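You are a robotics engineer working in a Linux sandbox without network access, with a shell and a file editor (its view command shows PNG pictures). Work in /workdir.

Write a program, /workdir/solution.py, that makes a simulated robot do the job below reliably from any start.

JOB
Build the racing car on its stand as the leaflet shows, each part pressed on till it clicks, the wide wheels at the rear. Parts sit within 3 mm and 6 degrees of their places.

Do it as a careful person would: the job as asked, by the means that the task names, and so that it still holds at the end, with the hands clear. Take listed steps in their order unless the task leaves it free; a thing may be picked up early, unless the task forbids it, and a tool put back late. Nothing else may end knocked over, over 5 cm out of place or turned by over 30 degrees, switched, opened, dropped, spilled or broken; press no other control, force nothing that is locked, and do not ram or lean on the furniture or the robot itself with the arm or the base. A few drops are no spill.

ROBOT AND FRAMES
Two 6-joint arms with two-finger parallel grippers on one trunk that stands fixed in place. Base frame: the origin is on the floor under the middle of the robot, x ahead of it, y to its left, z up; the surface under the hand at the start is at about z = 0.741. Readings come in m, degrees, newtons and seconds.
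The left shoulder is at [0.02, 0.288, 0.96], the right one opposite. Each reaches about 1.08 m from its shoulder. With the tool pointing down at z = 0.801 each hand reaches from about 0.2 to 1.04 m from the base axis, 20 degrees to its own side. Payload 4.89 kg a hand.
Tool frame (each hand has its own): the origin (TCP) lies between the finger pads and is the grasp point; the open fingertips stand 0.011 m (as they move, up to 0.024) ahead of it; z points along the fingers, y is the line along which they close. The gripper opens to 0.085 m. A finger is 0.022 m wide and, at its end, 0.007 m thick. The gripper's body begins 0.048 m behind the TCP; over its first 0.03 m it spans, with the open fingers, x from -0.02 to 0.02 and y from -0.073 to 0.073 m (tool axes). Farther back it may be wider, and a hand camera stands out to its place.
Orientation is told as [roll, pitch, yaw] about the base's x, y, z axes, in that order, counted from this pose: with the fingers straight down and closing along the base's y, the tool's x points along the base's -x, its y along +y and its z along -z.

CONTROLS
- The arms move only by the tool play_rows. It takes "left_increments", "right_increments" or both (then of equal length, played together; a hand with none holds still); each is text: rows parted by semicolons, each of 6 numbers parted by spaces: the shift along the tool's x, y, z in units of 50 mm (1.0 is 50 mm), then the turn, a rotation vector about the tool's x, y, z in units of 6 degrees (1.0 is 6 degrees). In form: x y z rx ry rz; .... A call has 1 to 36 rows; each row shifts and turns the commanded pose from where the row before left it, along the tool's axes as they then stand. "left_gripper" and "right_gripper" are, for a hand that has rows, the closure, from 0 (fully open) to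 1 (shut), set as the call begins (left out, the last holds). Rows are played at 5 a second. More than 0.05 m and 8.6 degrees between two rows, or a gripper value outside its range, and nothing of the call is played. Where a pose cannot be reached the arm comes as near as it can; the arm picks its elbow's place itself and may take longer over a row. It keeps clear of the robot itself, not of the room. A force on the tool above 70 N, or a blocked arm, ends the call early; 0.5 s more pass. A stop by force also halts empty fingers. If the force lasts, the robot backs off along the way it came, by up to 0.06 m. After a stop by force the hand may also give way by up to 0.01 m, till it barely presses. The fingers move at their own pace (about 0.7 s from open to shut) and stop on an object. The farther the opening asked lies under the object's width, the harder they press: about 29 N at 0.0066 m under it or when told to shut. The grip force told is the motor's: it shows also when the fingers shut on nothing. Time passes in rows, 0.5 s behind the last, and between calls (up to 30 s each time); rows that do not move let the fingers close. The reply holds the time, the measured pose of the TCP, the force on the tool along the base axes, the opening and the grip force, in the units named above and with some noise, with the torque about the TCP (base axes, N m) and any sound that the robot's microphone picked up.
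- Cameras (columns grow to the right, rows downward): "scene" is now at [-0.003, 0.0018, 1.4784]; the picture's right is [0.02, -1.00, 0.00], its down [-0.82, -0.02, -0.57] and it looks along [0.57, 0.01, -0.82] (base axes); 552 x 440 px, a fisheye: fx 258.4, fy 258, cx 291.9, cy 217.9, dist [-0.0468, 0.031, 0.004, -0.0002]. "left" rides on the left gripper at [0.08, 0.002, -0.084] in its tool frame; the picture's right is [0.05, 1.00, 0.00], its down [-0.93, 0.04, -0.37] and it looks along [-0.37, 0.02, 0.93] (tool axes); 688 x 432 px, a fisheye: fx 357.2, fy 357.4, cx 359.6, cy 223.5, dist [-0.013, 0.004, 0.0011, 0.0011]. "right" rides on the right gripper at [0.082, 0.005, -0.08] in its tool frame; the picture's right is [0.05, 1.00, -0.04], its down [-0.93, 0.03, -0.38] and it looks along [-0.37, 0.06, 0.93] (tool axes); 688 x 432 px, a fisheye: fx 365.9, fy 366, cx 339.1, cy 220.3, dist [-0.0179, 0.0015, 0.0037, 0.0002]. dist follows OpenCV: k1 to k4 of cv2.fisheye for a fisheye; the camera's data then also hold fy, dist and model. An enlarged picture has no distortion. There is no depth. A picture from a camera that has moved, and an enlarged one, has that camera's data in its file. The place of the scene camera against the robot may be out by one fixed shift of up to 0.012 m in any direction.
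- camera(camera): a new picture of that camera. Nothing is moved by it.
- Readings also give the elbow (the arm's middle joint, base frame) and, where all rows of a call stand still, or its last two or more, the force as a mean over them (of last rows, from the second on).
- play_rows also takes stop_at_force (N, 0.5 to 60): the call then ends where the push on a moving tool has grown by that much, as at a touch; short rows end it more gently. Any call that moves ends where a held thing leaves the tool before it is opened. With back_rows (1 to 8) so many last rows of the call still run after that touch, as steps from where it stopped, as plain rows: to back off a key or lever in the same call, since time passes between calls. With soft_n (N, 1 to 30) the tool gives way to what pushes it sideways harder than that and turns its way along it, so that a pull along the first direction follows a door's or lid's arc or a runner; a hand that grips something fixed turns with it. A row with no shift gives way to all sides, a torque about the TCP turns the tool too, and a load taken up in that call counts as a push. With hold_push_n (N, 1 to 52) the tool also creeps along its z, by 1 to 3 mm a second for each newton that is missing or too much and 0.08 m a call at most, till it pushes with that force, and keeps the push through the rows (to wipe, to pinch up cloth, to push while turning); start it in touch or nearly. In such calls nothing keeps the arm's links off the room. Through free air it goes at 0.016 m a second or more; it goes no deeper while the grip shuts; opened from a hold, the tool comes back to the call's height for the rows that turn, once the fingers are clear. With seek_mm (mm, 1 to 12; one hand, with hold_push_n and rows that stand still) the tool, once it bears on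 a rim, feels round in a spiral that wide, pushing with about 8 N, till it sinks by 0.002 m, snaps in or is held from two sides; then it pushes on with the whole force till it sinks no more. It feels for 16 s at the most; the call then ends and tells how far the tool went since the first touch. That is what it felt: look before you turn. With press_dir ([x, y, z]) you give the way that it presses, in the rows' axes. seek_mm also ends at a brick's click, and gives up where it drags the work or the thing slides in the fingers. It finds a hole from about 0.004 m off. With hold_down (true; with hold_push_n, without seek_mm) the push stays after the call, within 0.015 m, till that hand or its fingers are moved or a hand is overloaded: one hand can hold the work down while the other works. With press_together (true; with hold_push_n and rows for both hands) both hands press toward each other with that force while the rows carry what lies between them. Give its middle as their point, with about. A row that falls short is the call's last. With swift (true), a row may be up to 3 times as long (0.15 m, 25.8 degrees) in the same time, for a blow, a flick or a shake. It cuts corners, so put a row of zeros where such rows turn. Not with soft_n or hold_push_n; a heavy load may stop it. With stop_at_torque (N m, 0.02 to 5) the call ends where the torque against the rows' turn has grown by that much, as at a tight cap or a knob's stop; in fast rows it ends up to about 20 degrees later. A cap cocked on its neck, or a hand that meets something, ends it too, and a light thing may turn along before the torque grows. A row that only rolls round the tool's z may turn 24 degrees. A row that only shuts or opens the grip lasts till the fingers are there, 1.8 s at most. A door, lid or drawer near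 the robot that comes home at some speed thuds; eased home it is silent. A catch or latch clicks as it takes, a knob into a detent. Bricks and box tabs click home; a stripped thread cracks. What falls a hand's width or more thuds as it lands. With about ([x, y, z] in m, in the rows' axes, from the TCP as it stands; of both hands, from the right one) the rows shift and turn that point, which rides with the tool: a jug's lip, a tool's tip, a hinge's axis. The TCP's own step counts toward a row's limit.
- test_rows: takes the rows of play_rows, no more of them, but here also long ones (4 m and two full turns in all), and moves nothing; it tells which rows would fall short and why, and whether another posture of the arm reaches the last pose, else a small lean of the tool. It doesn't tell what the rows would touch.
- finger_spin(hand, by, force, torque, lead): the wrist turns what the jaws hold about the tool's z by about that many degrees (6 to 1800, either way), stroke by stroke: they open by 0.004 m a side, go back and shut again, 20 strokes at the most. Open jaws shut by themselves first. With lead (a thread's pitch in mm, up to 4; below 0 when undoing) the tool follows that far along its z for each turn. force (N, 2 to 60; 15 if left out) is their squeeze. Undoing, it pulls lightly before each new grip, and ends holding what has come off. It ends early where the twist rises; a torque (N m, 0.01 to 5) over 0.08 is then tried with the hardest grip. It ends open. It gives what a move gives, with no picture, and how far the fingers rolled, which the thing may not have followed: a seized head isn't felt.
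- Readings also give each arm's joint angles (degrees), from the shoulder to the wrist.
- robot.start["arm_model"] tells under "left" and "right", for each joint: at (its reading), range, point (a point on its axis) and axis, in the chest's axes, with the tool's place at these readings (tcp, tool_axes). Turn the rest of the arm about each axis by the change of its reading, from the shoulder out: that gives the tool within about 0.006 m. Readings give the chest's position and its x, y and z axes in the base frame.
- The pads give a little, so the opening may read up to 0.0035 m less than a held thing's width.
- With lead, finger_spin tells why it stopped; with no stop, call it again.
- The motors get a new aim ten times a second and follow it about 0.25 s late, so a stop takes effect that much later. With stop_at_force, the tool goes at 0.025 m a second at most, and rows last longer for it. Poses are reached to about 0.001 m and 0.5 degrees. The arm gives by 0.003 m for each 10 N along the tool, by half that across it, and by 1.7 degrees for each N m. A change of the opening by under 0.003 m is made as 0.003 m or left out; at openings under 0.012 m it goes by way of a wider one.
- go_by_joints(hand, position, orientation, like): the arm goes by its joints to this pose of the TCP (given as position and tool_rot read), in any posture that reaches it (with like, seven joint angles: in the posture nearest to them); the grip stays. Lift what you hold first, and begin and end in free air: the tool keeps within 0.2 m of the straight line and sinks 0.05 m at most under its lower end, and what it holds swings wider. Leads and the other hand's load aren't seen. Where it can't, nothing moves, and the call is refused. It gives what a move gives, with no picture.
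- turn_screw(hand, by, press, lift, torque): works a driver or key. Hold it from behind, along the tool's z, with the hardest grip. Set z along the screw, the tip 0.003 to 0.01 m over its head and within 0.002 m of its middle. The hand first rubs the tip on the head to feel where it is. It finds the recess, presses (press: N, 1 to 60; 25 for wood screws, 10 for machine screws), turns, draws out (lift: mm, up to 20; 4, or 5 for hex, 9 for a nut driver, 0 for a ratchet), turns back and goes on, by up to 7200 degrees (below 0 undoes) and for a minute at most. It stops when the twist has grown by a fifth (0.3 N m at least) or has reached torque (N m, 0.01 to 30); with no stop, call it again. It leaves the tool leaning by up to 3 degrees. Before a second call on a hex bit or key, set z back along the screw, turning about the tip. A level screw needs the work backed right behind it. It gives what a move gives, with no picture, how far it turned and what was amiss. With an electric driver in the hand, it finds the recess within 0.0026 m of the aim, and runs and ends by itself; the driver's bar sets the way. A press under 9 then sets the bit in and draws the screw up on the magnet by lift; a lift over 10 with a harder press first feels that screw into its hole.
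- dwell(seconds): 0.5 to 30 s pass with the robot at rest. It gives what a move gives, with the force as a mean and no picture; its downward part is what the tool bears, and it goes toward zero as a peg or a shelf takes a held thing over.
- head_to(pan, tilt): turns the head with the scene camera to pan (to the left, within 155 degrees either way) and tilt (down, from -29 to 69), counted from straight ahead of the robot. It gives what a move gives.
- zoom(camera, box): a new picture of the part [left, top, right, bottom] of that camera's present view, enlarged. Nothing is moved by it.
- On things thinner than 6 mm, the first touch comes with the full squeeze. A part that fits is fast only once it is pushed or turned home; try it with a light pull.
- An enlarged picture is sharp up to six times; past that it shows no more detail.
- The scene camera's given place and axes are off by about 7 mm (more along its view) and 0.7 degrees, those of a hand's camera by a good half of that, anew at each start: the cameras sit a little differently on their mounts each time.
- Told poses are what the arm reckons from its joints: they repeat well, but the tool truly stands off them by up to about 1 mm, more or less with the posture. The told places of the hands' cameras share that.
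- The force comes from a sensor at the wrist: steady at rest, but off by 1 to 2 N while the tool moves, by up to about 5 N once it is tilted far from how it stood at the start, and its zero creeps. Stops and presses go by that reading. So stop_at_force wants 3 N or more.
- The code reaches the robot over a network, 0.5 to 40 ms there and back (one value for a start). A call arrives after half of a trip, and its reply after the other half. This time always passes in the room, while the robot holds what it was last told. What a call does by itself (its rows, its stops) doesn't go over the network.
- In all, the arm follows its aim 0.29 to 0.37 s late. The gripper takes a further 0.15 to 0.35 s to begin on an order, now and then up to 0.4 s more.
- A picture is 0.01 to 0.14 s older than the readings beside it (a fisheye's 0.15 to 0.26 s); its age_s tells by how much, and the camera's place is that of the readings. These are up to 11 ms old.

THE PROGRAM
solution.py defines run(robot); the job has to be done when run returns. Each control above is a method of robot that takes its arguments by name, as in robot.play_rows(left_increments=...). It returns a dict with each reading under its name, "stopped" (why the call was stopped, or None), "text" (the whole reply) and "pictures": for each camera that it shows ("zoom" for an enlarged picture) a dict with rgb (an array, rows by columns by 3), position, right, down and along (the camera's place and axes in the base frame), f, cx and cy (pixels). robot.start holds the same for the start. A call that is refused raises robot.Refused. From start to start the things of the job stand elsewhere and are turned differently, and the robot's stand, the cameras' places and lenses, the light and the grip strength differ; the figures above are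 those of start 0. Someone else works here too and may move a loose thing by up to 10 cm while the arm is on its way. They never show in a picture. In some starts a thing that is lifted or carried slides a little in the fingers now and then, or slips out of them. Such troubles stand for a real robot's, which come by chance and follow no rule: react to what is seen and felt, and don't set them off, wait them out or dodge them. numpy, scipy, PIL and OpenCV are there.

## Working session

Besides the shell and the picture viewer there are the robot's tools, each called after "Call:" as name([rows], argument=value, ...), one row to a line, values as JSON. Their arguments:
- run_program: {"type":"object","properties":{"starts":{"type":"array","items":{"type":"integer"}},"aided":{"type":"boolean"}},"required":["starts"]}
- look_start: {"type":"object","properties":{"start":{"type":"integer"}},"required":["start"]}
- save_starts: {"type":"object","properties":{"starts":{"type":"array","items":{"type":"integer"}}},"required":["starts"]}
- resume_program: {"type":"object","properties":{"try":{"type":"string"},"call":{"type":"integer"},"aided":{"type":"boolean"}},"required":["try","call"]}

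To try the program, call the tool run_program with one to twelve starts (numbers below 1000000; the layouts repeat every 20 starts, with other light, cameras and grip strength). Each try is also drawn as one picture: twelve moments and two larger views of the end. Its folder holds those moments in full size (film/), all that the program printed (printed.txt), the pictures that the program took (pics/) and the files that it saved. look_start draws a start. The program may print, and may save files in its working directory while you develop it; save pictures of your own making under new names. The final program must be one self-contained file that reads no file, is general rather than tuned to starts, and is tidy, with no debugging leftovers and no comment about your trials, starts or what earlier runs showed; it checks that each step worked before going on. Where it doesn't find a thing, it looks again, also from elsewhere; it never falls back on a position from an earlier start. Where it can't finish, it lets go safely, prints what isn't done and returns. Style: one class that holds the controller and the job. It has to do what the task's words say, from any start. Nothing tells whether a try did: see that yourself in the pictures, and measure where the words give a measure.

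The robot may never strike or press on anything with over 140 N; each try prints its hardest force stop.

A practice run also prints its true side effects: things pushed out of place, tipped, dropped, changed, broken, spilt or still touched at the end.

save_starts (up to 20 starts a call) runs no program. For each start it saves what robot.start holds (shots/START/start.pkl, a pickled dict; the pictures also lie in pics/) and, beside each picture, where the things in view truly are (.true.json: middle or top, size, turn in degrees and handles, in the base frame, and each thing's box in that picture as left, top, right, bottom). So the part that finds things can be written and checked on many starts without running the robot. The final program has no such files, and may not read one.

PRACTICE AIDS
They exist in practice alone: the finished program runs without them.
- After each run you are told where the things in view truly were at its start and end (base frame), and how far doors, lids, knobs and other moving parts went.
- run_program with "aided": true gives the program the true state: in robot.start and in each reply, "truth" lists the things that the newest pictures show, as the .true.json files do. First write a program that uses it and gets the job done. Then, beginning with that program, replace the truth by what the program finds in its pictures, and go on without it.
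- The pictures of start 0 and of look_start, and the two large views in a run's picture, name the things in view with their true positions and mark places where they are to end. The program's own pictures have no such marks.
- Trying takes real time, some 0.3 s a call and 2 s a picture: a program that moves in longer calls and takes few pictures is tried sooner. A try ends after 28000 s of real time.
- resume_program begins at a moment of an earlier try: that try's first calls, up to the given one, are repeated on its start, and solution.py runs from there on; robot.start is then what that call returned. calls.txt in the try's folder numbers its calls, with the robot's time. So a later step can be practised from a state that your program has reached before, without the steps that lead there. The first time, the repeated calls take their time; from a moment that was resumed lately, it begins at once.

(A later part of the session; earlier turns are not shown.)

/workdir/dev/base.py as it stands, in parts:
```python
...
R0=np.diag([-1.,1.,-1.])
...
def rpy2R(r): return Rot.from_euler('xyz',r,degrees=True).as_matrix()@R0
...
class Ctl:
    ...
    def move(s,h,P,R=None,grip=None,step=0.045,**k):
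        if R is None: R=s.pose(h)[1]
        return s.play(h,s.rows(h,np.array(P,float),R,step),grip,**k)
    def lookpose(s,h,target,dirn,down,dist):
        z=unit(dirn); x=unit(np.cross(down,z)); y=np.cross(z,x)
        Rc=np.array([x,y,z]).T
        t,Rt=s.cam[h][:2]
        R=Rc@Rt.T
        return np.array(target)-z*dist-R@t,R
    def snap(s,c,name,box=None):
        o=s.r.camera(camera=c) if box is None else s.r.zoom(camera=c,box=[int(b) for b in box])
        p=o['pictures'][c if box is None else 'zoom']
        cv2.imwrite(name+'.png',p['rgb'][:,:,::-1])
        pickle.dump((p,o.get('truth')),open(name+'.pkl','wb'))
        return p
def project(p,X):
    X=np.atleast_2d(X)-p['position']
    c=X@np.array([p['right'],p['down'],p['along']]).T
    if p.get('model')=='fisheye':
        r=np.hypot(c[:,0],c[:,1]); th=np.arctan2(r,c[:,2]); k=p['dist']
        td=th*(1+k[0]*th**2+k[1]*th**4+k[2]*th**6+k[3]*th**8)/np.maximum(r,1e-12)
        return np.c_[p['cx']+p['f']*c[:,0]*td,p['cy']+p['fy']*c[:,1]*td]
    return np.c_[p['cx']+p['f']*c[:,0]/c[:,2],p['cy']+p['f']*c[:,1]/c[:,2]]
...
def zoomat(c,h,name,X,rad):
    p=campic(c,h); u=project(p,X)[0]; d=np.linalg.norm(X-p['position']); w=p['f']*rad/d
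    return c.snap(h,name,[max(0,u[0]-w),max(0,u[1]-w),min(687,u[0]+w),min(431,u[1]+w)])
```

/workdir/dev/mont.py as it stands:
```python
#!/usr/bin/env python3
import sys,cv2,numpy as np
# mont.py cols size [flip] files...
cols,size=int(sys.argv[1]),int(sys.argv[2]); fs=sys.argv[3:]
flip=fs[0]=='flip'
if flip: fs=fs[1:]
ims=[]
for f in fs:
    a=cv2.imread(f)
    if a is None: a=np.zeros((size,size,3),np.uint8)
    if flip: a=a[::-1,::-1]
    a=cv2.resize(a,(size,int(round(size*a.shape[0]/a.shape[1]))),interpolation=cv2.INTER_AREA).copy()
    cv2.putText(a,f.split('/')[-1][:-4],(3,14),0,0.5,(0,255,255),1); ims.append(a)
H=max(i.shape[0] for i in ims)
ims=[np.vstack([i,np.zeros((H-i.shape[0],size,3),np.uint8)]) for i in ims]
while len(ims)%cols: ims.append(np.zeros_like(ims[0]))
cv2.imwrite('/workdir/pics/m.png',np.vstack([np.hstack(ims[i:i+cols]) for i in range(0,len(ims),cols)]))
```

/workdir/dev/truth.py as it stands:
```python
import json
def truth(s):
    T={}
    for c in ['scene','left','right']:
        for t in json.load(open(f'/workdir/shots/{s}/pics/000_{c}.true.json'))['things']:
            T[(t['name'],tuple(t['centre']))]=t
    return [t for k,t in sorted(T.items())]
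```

```bash
cd /workdir/dev; python3 - <<'E'
from truth import *
import numpy as np
D={}
for s in range(20):
    T=truth(s); L=[t for t in T if 'chassis' in t['name']][0]['size'][0]
    for t in T: D.setdefault(t['name'],[]).append(np.array(t['size'])/L)
for k,v in D.items(): print('%-22s'%k,np.round(np.mean(v,0)*278,2),np.round(np.std(v,0)*278,2))
import pickle,cv2
from base import *
p,_=pickle.load(open('../runs/003_start0/a2.pkl','rb'))
a=np.radians(-111); ex=np.array([np.cos(a),np.sin(a),0]); ey=np.array([-np.sin(a),np.cos(a),0])
s=0.268/278
def rect(p,z,k=5):
    X,Y=np.meshgrid(np.arange(-150*k,150*k)/k,np.arange(65*k,-65*k,-1)/k)
    P=np.array([0.76,-0.008,z])+s*(X.reshape(-1,1)*ex+Y.reshape(-1,1)*ey)
    u=project(p,P).astype(np.float32).reshape(*X.shape,2)
    im=cv2.remap(p['rgb'][:,:,::-1],u[...,0],u[...,1],cv2.INTER_CUBIC)
    for x in range(-140,150,10):
        cv2.line(im,((x+150)*k,0),((x+150)*k,8),(0,255,255)); cv2.putText(im,str(x),((x+150)*k-12,20),0,0.35,(0,255,255))
        for y in range(-60,70,10): im[(65-y)*k,(x+150)*k]=(0,0,255); cv2.circle(im,((x+150)*k,(65-y)*k),1,(0,0,255))
    return im
cv2.imwrite('../pics/m.png',rect(p,0.785))
E
```

```text
black dashboard        [20.56 40.31 31.79] [0.22 0.28 0.31]
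blue project board     [834.02 342.45  19.46] [21.75 10.61  0.62]
copper radiator        [11.53 25.06 14.44] [0.28 0.29 0.24]
front racing wheel     [47.73 47.73 27.92] [0.24 0.24 0.3 ]
gold intake block      [38.45 22.21 23.16] [0.3  0.31 0.3 ]
green nose cowl        [92.3  51.89 26.97] [0.26 0.28 0.3 ]
grey gearbox           [40.31 26.97 26.97] [0.28 0.3  0.3 ]
racing car chassis     [278.   103.88  55.75] [0.   0.31 0.21]
racing engine          [44.22 44.22 33.69] [0.32 0.32 0.33]
rear racing wheel      [53.45 53.45 34.64] [0.34 0.34 0.34]
silver roll hoop       [12.53 42.32 61.87] [0.26 0.29 0.24]
tan racing seat        [42.32 38.45 42.32] [0.29 0.3  0.29]
yellow rear wing       [33.69 88.54 46.18] [0.33 0.3  0.35]
```

View /workdir/pics/m.png

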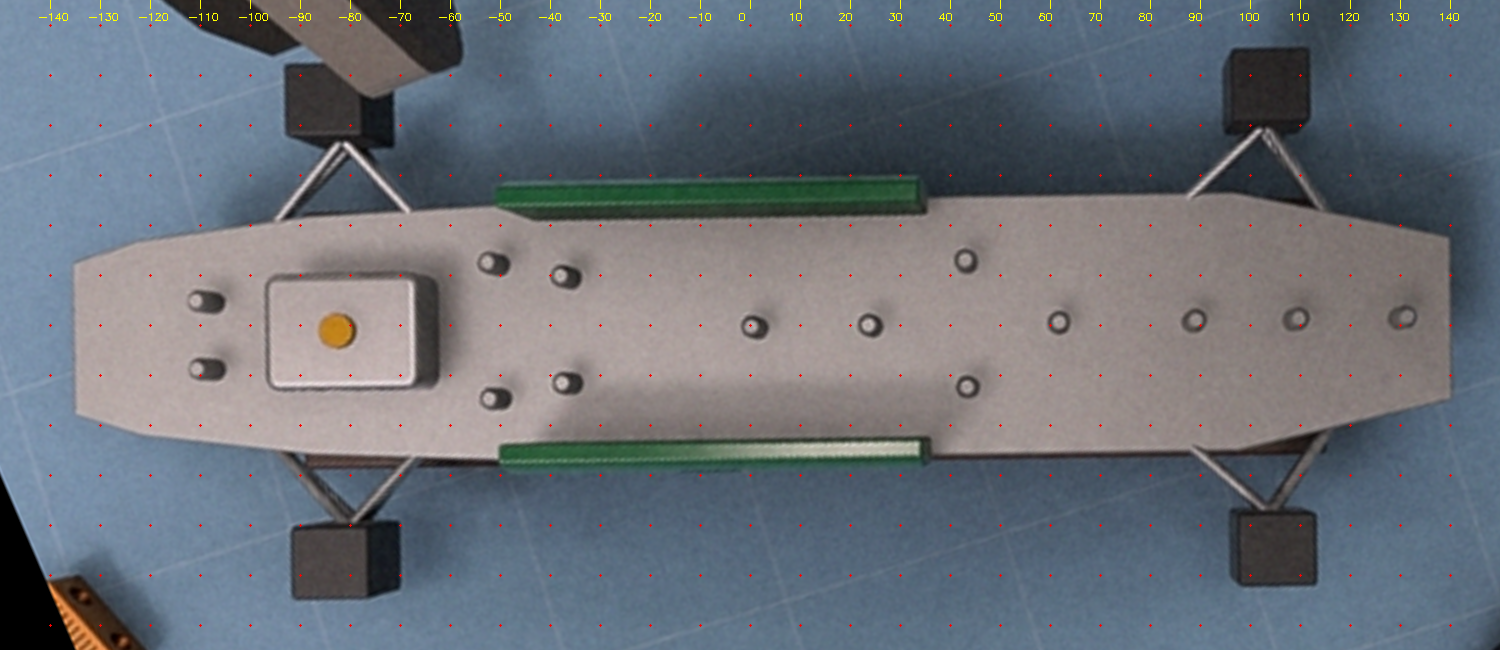

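```bash
cd /workdir; python3 - <<'E'
s=open('dev/base.py').read()
s=s.replace("pickle.dump((p,o.get('truth')),open(name+'.pkl','wb'))","pickle.dump((p,{k:v for k,v in o.items() if k!='pictures'}),open(name+'.pkl','wb'))")
open('dev/base.py','w').write(s)
E
cat dev/base.py > solution.py; cat >> solution.py <<'E'
def run(robot):
    import time,os
    c=Ctl(robot)
    t=time.time(); a=np.random.rand(1000,1000); 
    for i in range(50): np.exp(a)
    print('cpu',time.time()-t,os.cpu_count())
    c.move('left',[0.5,0.4,1.05])
    a=np.radians(-111); ex=np.array([np.cos(a),np.sin(a),0]); C=np.array([0.76,-0.008,0.78])
    for k,(az,el) in enumerate([(0,85),(-20,50),(-20,18),(50,30),(-70,30),(90,55)]):
        a,e=np.radians([az,el])
        d=np.array([np.cos(a)*np.cos(e),np.sin(a)*np.cos(e),-np.sin(e)])
        P,R=c.lookpose('right',C+[0,0,0.02],d,[0,0,1],0.28)
        c.move('right',P,R); robot.dwell(seconds=0.5)
        for j,x in enumerate([-0.085,0,0.085]): zoomat(c,'right','ch%d_%d'%(k,j),C+ex*x,0.065)
    c.move('right',[0.55,-0.25,1.05],R0)
    G=np.array([0.7,0.1,0.95])
    P,R=c.lookpose('right',G+[0,0,0.08],[0.5,0.866,0.15],[0,0,1],0.3)
    c.move('left',G,R0)
    c.move('right',P,R)
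    for k,(yaw,g) in enumerate([(60,0),(60,0.25),(60,0.5),(60,0.75),(60,1),(-30,1),(-30,0),(15,0.5),(-75,0.5),(-120,0.5)]):
        o=c.move('left',G,rpy2R([0,0,yaw]),grip=g); o=c.last=robot.dwell(seconds=1.5)
        print(yaw,g,o['left_gripper_width'],o['left_gripper_force'],o['left_position'],o['right_position']-P)
        zoomat(c,'right','g%d'%k,G+[0,0,0.07],0.12)
        zoomat(c,'right','gt%d'%k,G+[0,0,0.01],0.06)
        if k<5: c.snap('left','own%d'%k,[130,180,580,431])
    c.move('right',[0.55,-0.35,1.05],R0)
    ey=np.array([-ex[1],ex[0],0])
    R=rpy2R([0,0,69])
    c.move('left',C-ey*0.05+[0,0,0.1],R,grip=1)
    c.move('left',C-ey*0.05+[0,0,0.02],R)
    for i in range(12):
        o=c.move('left',C-ey*(0.036-0.001*i)+[0,0,0.02],R,stop_at_force=25)
        print(i,np.round((np.array(o['left_position'])-C)@ey,4),o['left_ft_force'],[t['centre'] for t in o['truth'] if 'chassis' in t['name']])
    print(o['text'])
    c.move('left',C-ey*0.06+[0,0,0.15],R)
E
```

```text
(no output)
```

Call:
run_program(starts=[0], aided=true)

```text
start 0: the program ran to its end; ended at 93 s after 95 calls; force stops 0; side effects: none; picture: runs/006_start0/film.png
truly, at the start (base frame, m): racing car chassis middle [0.76, -0.008, 0.78], turned -111.0 degrees; copper radiator middle [0.755, 0.157, 0.758], turned -70.0 degrees; green nose cowl middle [0.918, 0.237, 0.766], turned -92.0 degrees; tan racing seat middle [0.838, 0.307, 0.773], turned -155.0 degrees; black dashboard middle [0.566, 0.197, 0.751], turned -129.0 degrees; silver roll hoop middle [0.704, 0.258, 0.783], turned 52.0 degrees; racing engine middle [0.846, -0.246, 0.769], turned 172.0 degrees; gold intake block middle [0.725, -0.272, 0.764], turned -121.0 degrees; grey gearbox middle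 [0.804, -0.383, 0.766], turned 155.0 degrees; yellow rear wing middle [0.732, -0.374, 0.768], turned -42.0 degrees; front racing wheel middle [0.642, 0.179, 0.776], turned 96.0 degrees; front racing wheel middle [0.641, 0.069, 0.776], turned 161.0 degrees; rear racing wheel middle [0.629, -0.139, 0.778], turned 97.0 degrees; rear racing wheel middle [0.608, -0.24, 0.778], turned 85.0 degrees; blue project board middle [0.75, -0.038, 0.751], turned -94.0 degrees
truly, at the end (base frame, m): racing car chassis middle [0.76, -0.008, 0.78], turned -111.0 degrees; copper radiator middle [0.755, 0.157, 0.758], turned -70.0 degrees; green nose cowl middle [0.918, 0.237, 0.766], turned -92.0 degrees; tan racing seat middle [0.838, 0.307, 0.773], turned -155.0 degrees; black dashboard middle [0.566, 0.197, 0.751], turned -129.0 degrees; silver roll hoop middle [0.704, 0.258, 0.783], turned 52.0 degrees; racing engine middle [0.846, -0.246, 0.769], turned 172.0 degrees; gold intake block middle [0.725, -0.272, 0.764], turned -121.0 degrees; grey gearbox middle [0.804, -0.383, 0.766], turned 155.0 degrees; yellow rear wing middle [0.732, -0.374, 0.768], turned -42.0 degrees; front racing wheel middle [0.642, 0.179, 0.776], turned 96.0 degrees; front racing wheel middle [0.641, 0.069, 0.776], turned 161.0 degrees; rear racing wheel middle [0.629, -0.139, 0.778], turned 97.0 degrees; rear racing wheel middle [0.608, -0.24, 0.778], turned 85.0 degrees; blue project board middle [0.75, -0.038, 0.751], turned -94.0 degrees; racing car leaflet middle [1.037, -0.112, 0.874], turned -93.0 degrees
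cpu 0.060546159744262695 2
60 0 0.085 0.0 [0.7, 0.1001, 0.95] [0.00123715 0.00027102 0.00034232]
60 0.25 0.0644 0.1 [0.7, 0.1001, 0.95] [0.00123715 0.00027102 0.00034232]
60 0.5 0.0425 0.0 [0.7, 0.1001, 0.95] [0.00123715 0.00027102 0.00034232]
60 0.75 0.0211 0.1 [0.7001, 0.1, 0.9504] [0.00123715 0.00027102 0.00034232]
60 1 0.0 20.8 [0.7002, 0.1, 0.9504] [0.00123715 0.00027102 0.00034232]
-30 1 0.0 21.1 [0.7002, 0.0998, 0.9503] [0.00123715 0.00027102 0.00034232]
-30 0 0.085 0.1 [0.7, 0.0998, 0.9499] [0.00123715 0.00027102 0.00034232]
15 0.5 0.0425 0.0 [0.6997, 0.0997, 0.9501] [0.00123715 0.00027102 0.00034232]
-75 0.5 0.0425 0.1 [0.6997, 0.0998, 0.9501] [0.00123715 0.00027102 0.00034232]
-120 0.5 0.0425 0.1 [0.7004, 0.0997, 0.9493] [0.00123715 0.00027102 0.00034232]
0 -0.0744 [0.2, 0.4, -0.1] [[0.76, -0.008, 0.78]]
1 -0.0741 [0.0, 0.3, -0.1] [[0.76, -0.008, 0.78]]
2 -0.0743 [-0.1, 0.4, 0.0] [[0.76, -0.008, 0.78]]
3 -0.0741 [0.1, 0.5, 0.2] [[0.76, -0.008, 0.78]]
4 -0.0736 [0.3, 0.5, 0.2] [[0.76, -0.008, 0.78]]
5 -0.0734 [-0.1, 0.4, -0.2] [[0.76, -0.008, 0.78]]
6 -0.0733 [0.1, 0.5, -0.1] [[0.76, -0.008, 0.78]]
7 -0.0727 [-0.1, 0.3, -0.3] [[0.76, -0.008, 0.78]]
8 -0.0724 [0.2, 0.4, -0.3] [[0.76, -0.008, 0.78]]
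9 -0.0729 [-0.1, 0.0, -0.2] [[0.76, -0.008, 0.78]]
10 -0.0728 [0.1, -0.1, -0.3] [[0.76, -0.008, 0.78]]
11 -0.0722 [0.0, 0.2, -0.1] [[0.76, -0.008, 0.78]]
time: 92.5
left_position: [0.7041, 0.0478, 0.9122]
left_tool_rot: [-1.3, 0.3, 164.6]
left_ft_force: [0.0, 0.2, -0.1]
left_torque: [-0.04, 0.01, -0.02]
left_gripper_width: 0.0
left_gripper_force: 23.5
left_joint angles: [20.1, 38.6, 0.0, 72.1, 110.8, 91.3, -175.3]
left_elbow: [0.307, 0.3221, 1.2921]
left hand out of reach, approached as far as the arm can: row 1 (row 1: joint 6 at its end (1 is at the shoulder); short by 0.01 m and 8.0 degrees)
right_position: [0.5498, -0.3506, 1.0511]
right_tool_rot: [-0.3, -0.1, 0.2]
right_ft_force: [0.4, 0.3, -0.6]
right_torque: [-0.06, 0.05, -0.03]
right_gripper_width: 0.085
right_gripper_force: 0.1
right_joint angles: [-7.5, -0.7, 0.0, 104.3, 103.7, 90.3, -7.7]
right_elbow: [0.0561, -0.4121, 1.3852]
left joints allow a turn about the tool's z of: [0.0, -350.0]
chest position: [0.0, 0.0002, 0.96]
chest axes: [[1.0, 0.0, 0.0], [0.0, 1.0, 0.0], [0.0, 0.0, 1.0]]
head pan, tilt: [1.2, 55.5]
```

```bash
cd /workdir/dev; cat > rect.py <<'E'
import pickle,cv2,numpy as np
from base import project
def rect(p,O,ex,ey,xr,yr,k=5,gam=1.0,st=10):
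    X,Y=np.meshgrid(np.arange(xr[0]*k,xr[1]*k)/k,np.arange(yr[1]*k,yr[0]*k,-1)/k)
    P=np.array(O)+0.001*(X.reshape(-1,1)*ex+Y.reshape(-1,1)*ey)
    u=project(p,P).astype(np.float32).reshape(*X.shape,2)
    im=cv2.remap(p['rgb'][:,:,::-1],u[...,0],u[...,1],cv2.INTER_CUBIC)
    im=(255*(im/255.)**gam).astype(np.uint8)
    for x in range(xr[0],xr[1],st):
        cv2.putText(im,str(x),((x-xr[0])*k-10,12),0,0.33,(0,255,255))
        for y in range(yr[0],yr[1],st):
            cv2.circle(im,((x-xr[0])*k,(yr[1]-y)*k),1,(0,0,255))
            cv2.putText(im,str(y),(0,(yr[1]-y)*k+4),0,0.33,(0,255,255))
    return im
E
python3 - <<'E'
from rect import *
from base import *
ims=[]
for n,ax in [('g0',1),('g4',1),('g5',0)]:
    p,o=pickle.load(open(f'../runs/006_start0/{n}.pkl','rb')); R=rpy2R(o['left_tool_rot'])
    ims.append(rect(p,o['left_position'],R[:,ax],-R[:,2],(-80,80) if ax else (-50,120),(-30,170),3,0.6))
a=np.hstack(ims); ims=[]
for n,ax in [('gt0',1),('gt2',1),('gt4',1),('gt5',0)]:
    p,o=pickle.load(open(f'../runs/006_start0/{n}.pkl','rb')); R=rpy2R(o['left_tool_rot'])
    ims.append(rect(p,o['left_position'],R[:,ax],-R[:,2],{'gt0':(20,80),'gt2':(0,60),'gt4':(-20,50),'gt5':(-30,25)}[n],(-30,50),6,0.6))
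cv2.imwrite('../pics/m.png',np.vstack([a,np.hstack(ims)]))
E
cd ../runs/006_start0; cp /workdir/pics/m.png /workdir/pics/m1.png; ../../dev/mont.py 3 500 own0.png own2.png own4.png gt7.png ch2_0.png ch2_2.png
```

```text
Traceback (most recent call last):
  File "<stdin>", line 5, in <module>
KeyError: 'left_tool_rot'
```

View /workdir/pics/m1.png

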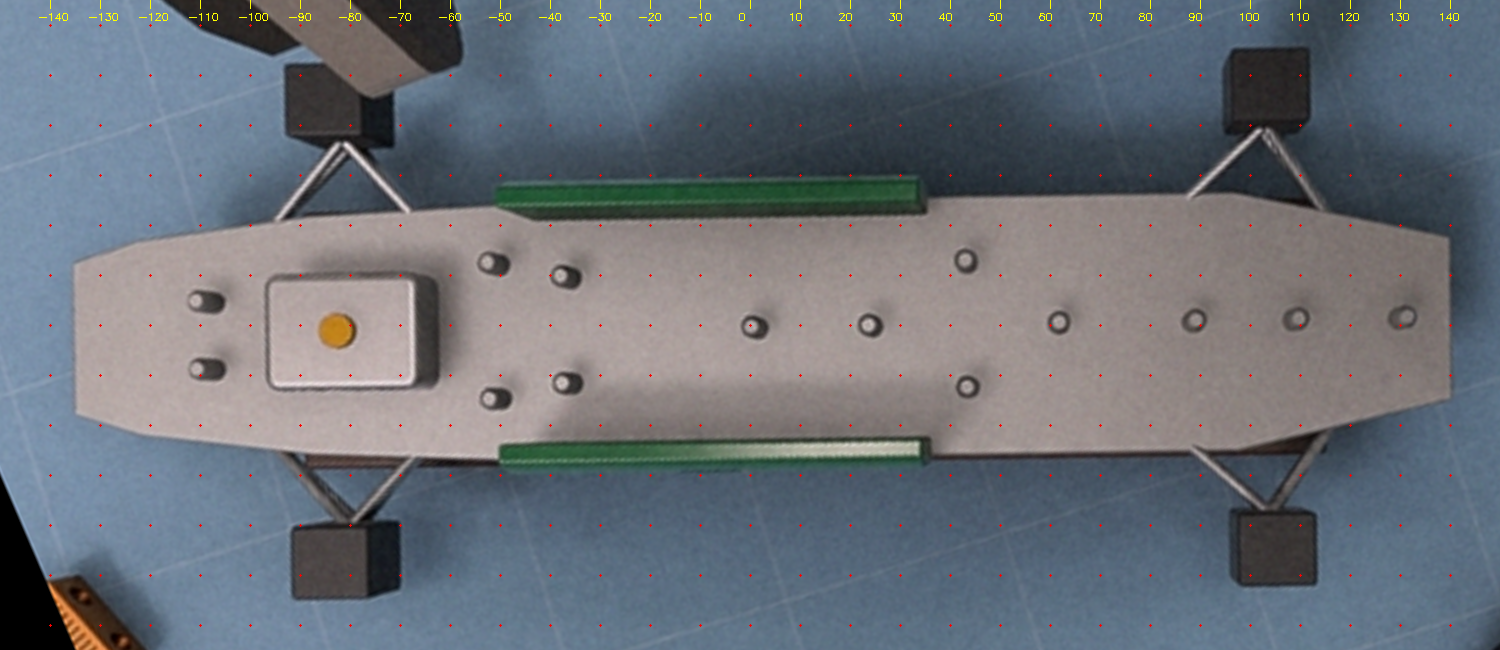

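View /workdir/pics/m.png

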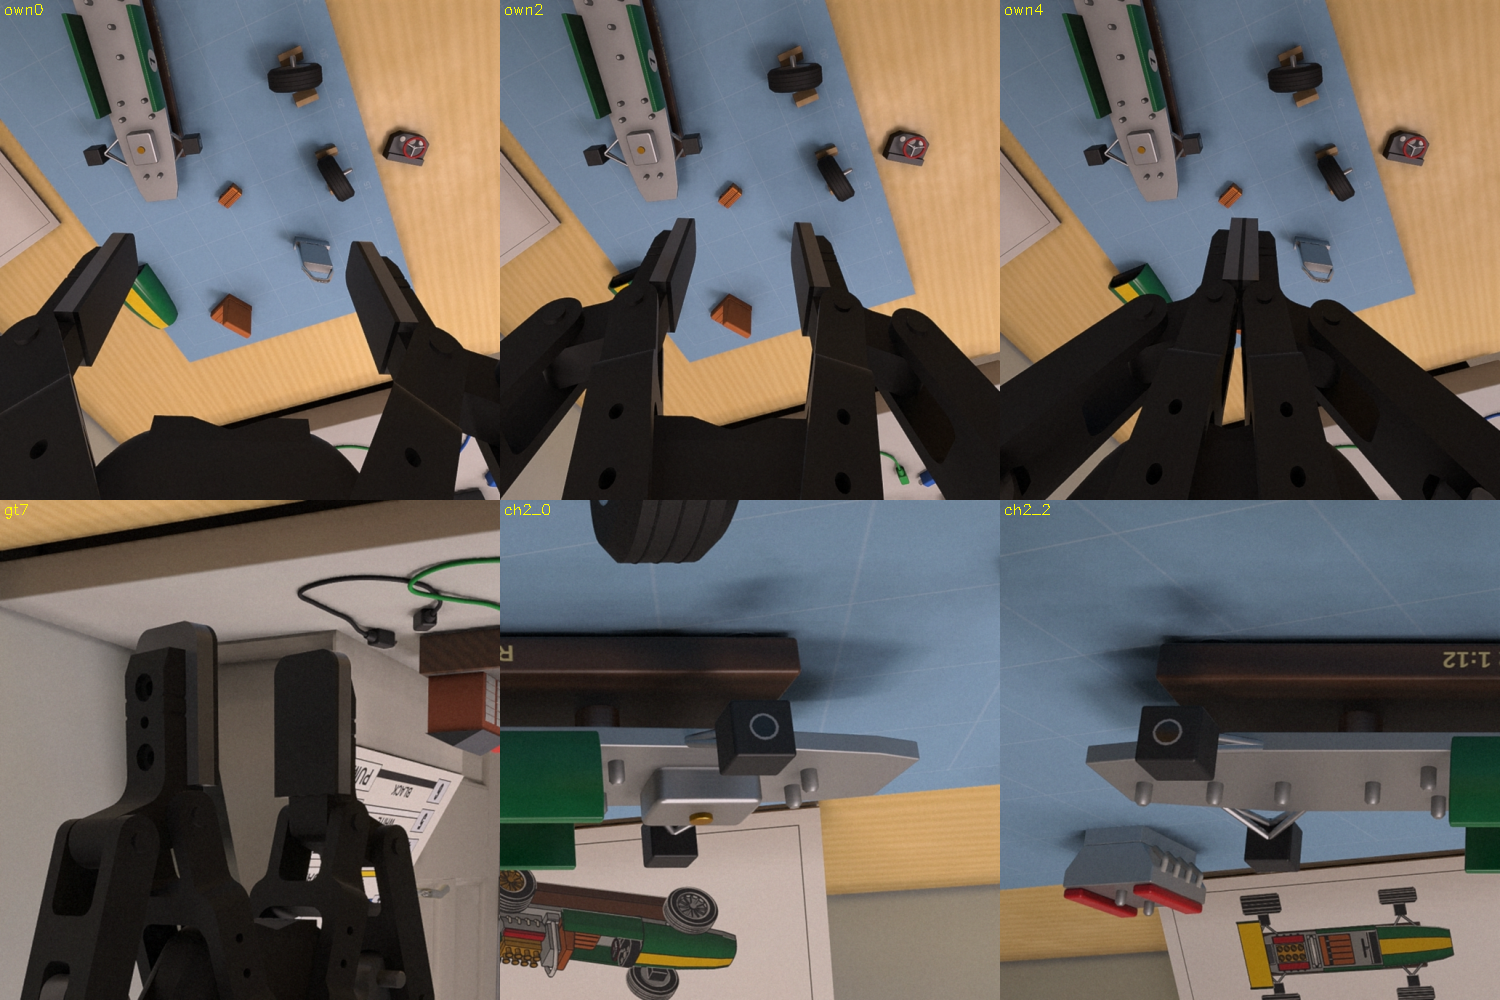

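```bash
cd /workdir/dev; python3 - <<'E'
from rect import *
from base import *
ims=[]; yaw=[60]*5+[-30,-30]; G=[0.7,0.1,0.95]
for n,ax in [('g0',1),('g4',1),('g5',0)]:
    p,o=pickle.load(open(f'../runs/006_start0/{n}.pkl','rb')); R=rpy2R([0,0,yaw[int(n[-1])]])
    ims.append(rect(p,G,R[:,ax],-R[:,2],(-80,80) if ax else (-50,120),(-30,170),3,0.6))
print({k:v for k,v in o.items() if k!='truth'})
a=np.hstack(ims); ims=[]
for n,ax in [('gt0',1),('gt2',1),('gt4',1),('gt5',0)]:
    p,o=pickle.load(open(f'../runs/006_start0/{n}.pkl','rb')); R=rpy2R([0,0,yaw[int(n[-1])]])
    ims.append(rect(p,G,R[:,ax],-R[:,2],{'gt0':(20,80),'gt2':(0,60),'gt4':(-20,50),'gt5':(-30,25)}[n],(-30,50),6,0.6))
cv2.imwrite('../pics/m.png',np.vstack([a,np.hstack(ims)]))
E
```

```text
{'stopped': None, 'text': '2.03 times; it has an f, cx and cy of its own', '2.03 times; it has an f, cx and cy of its own': ''}
```

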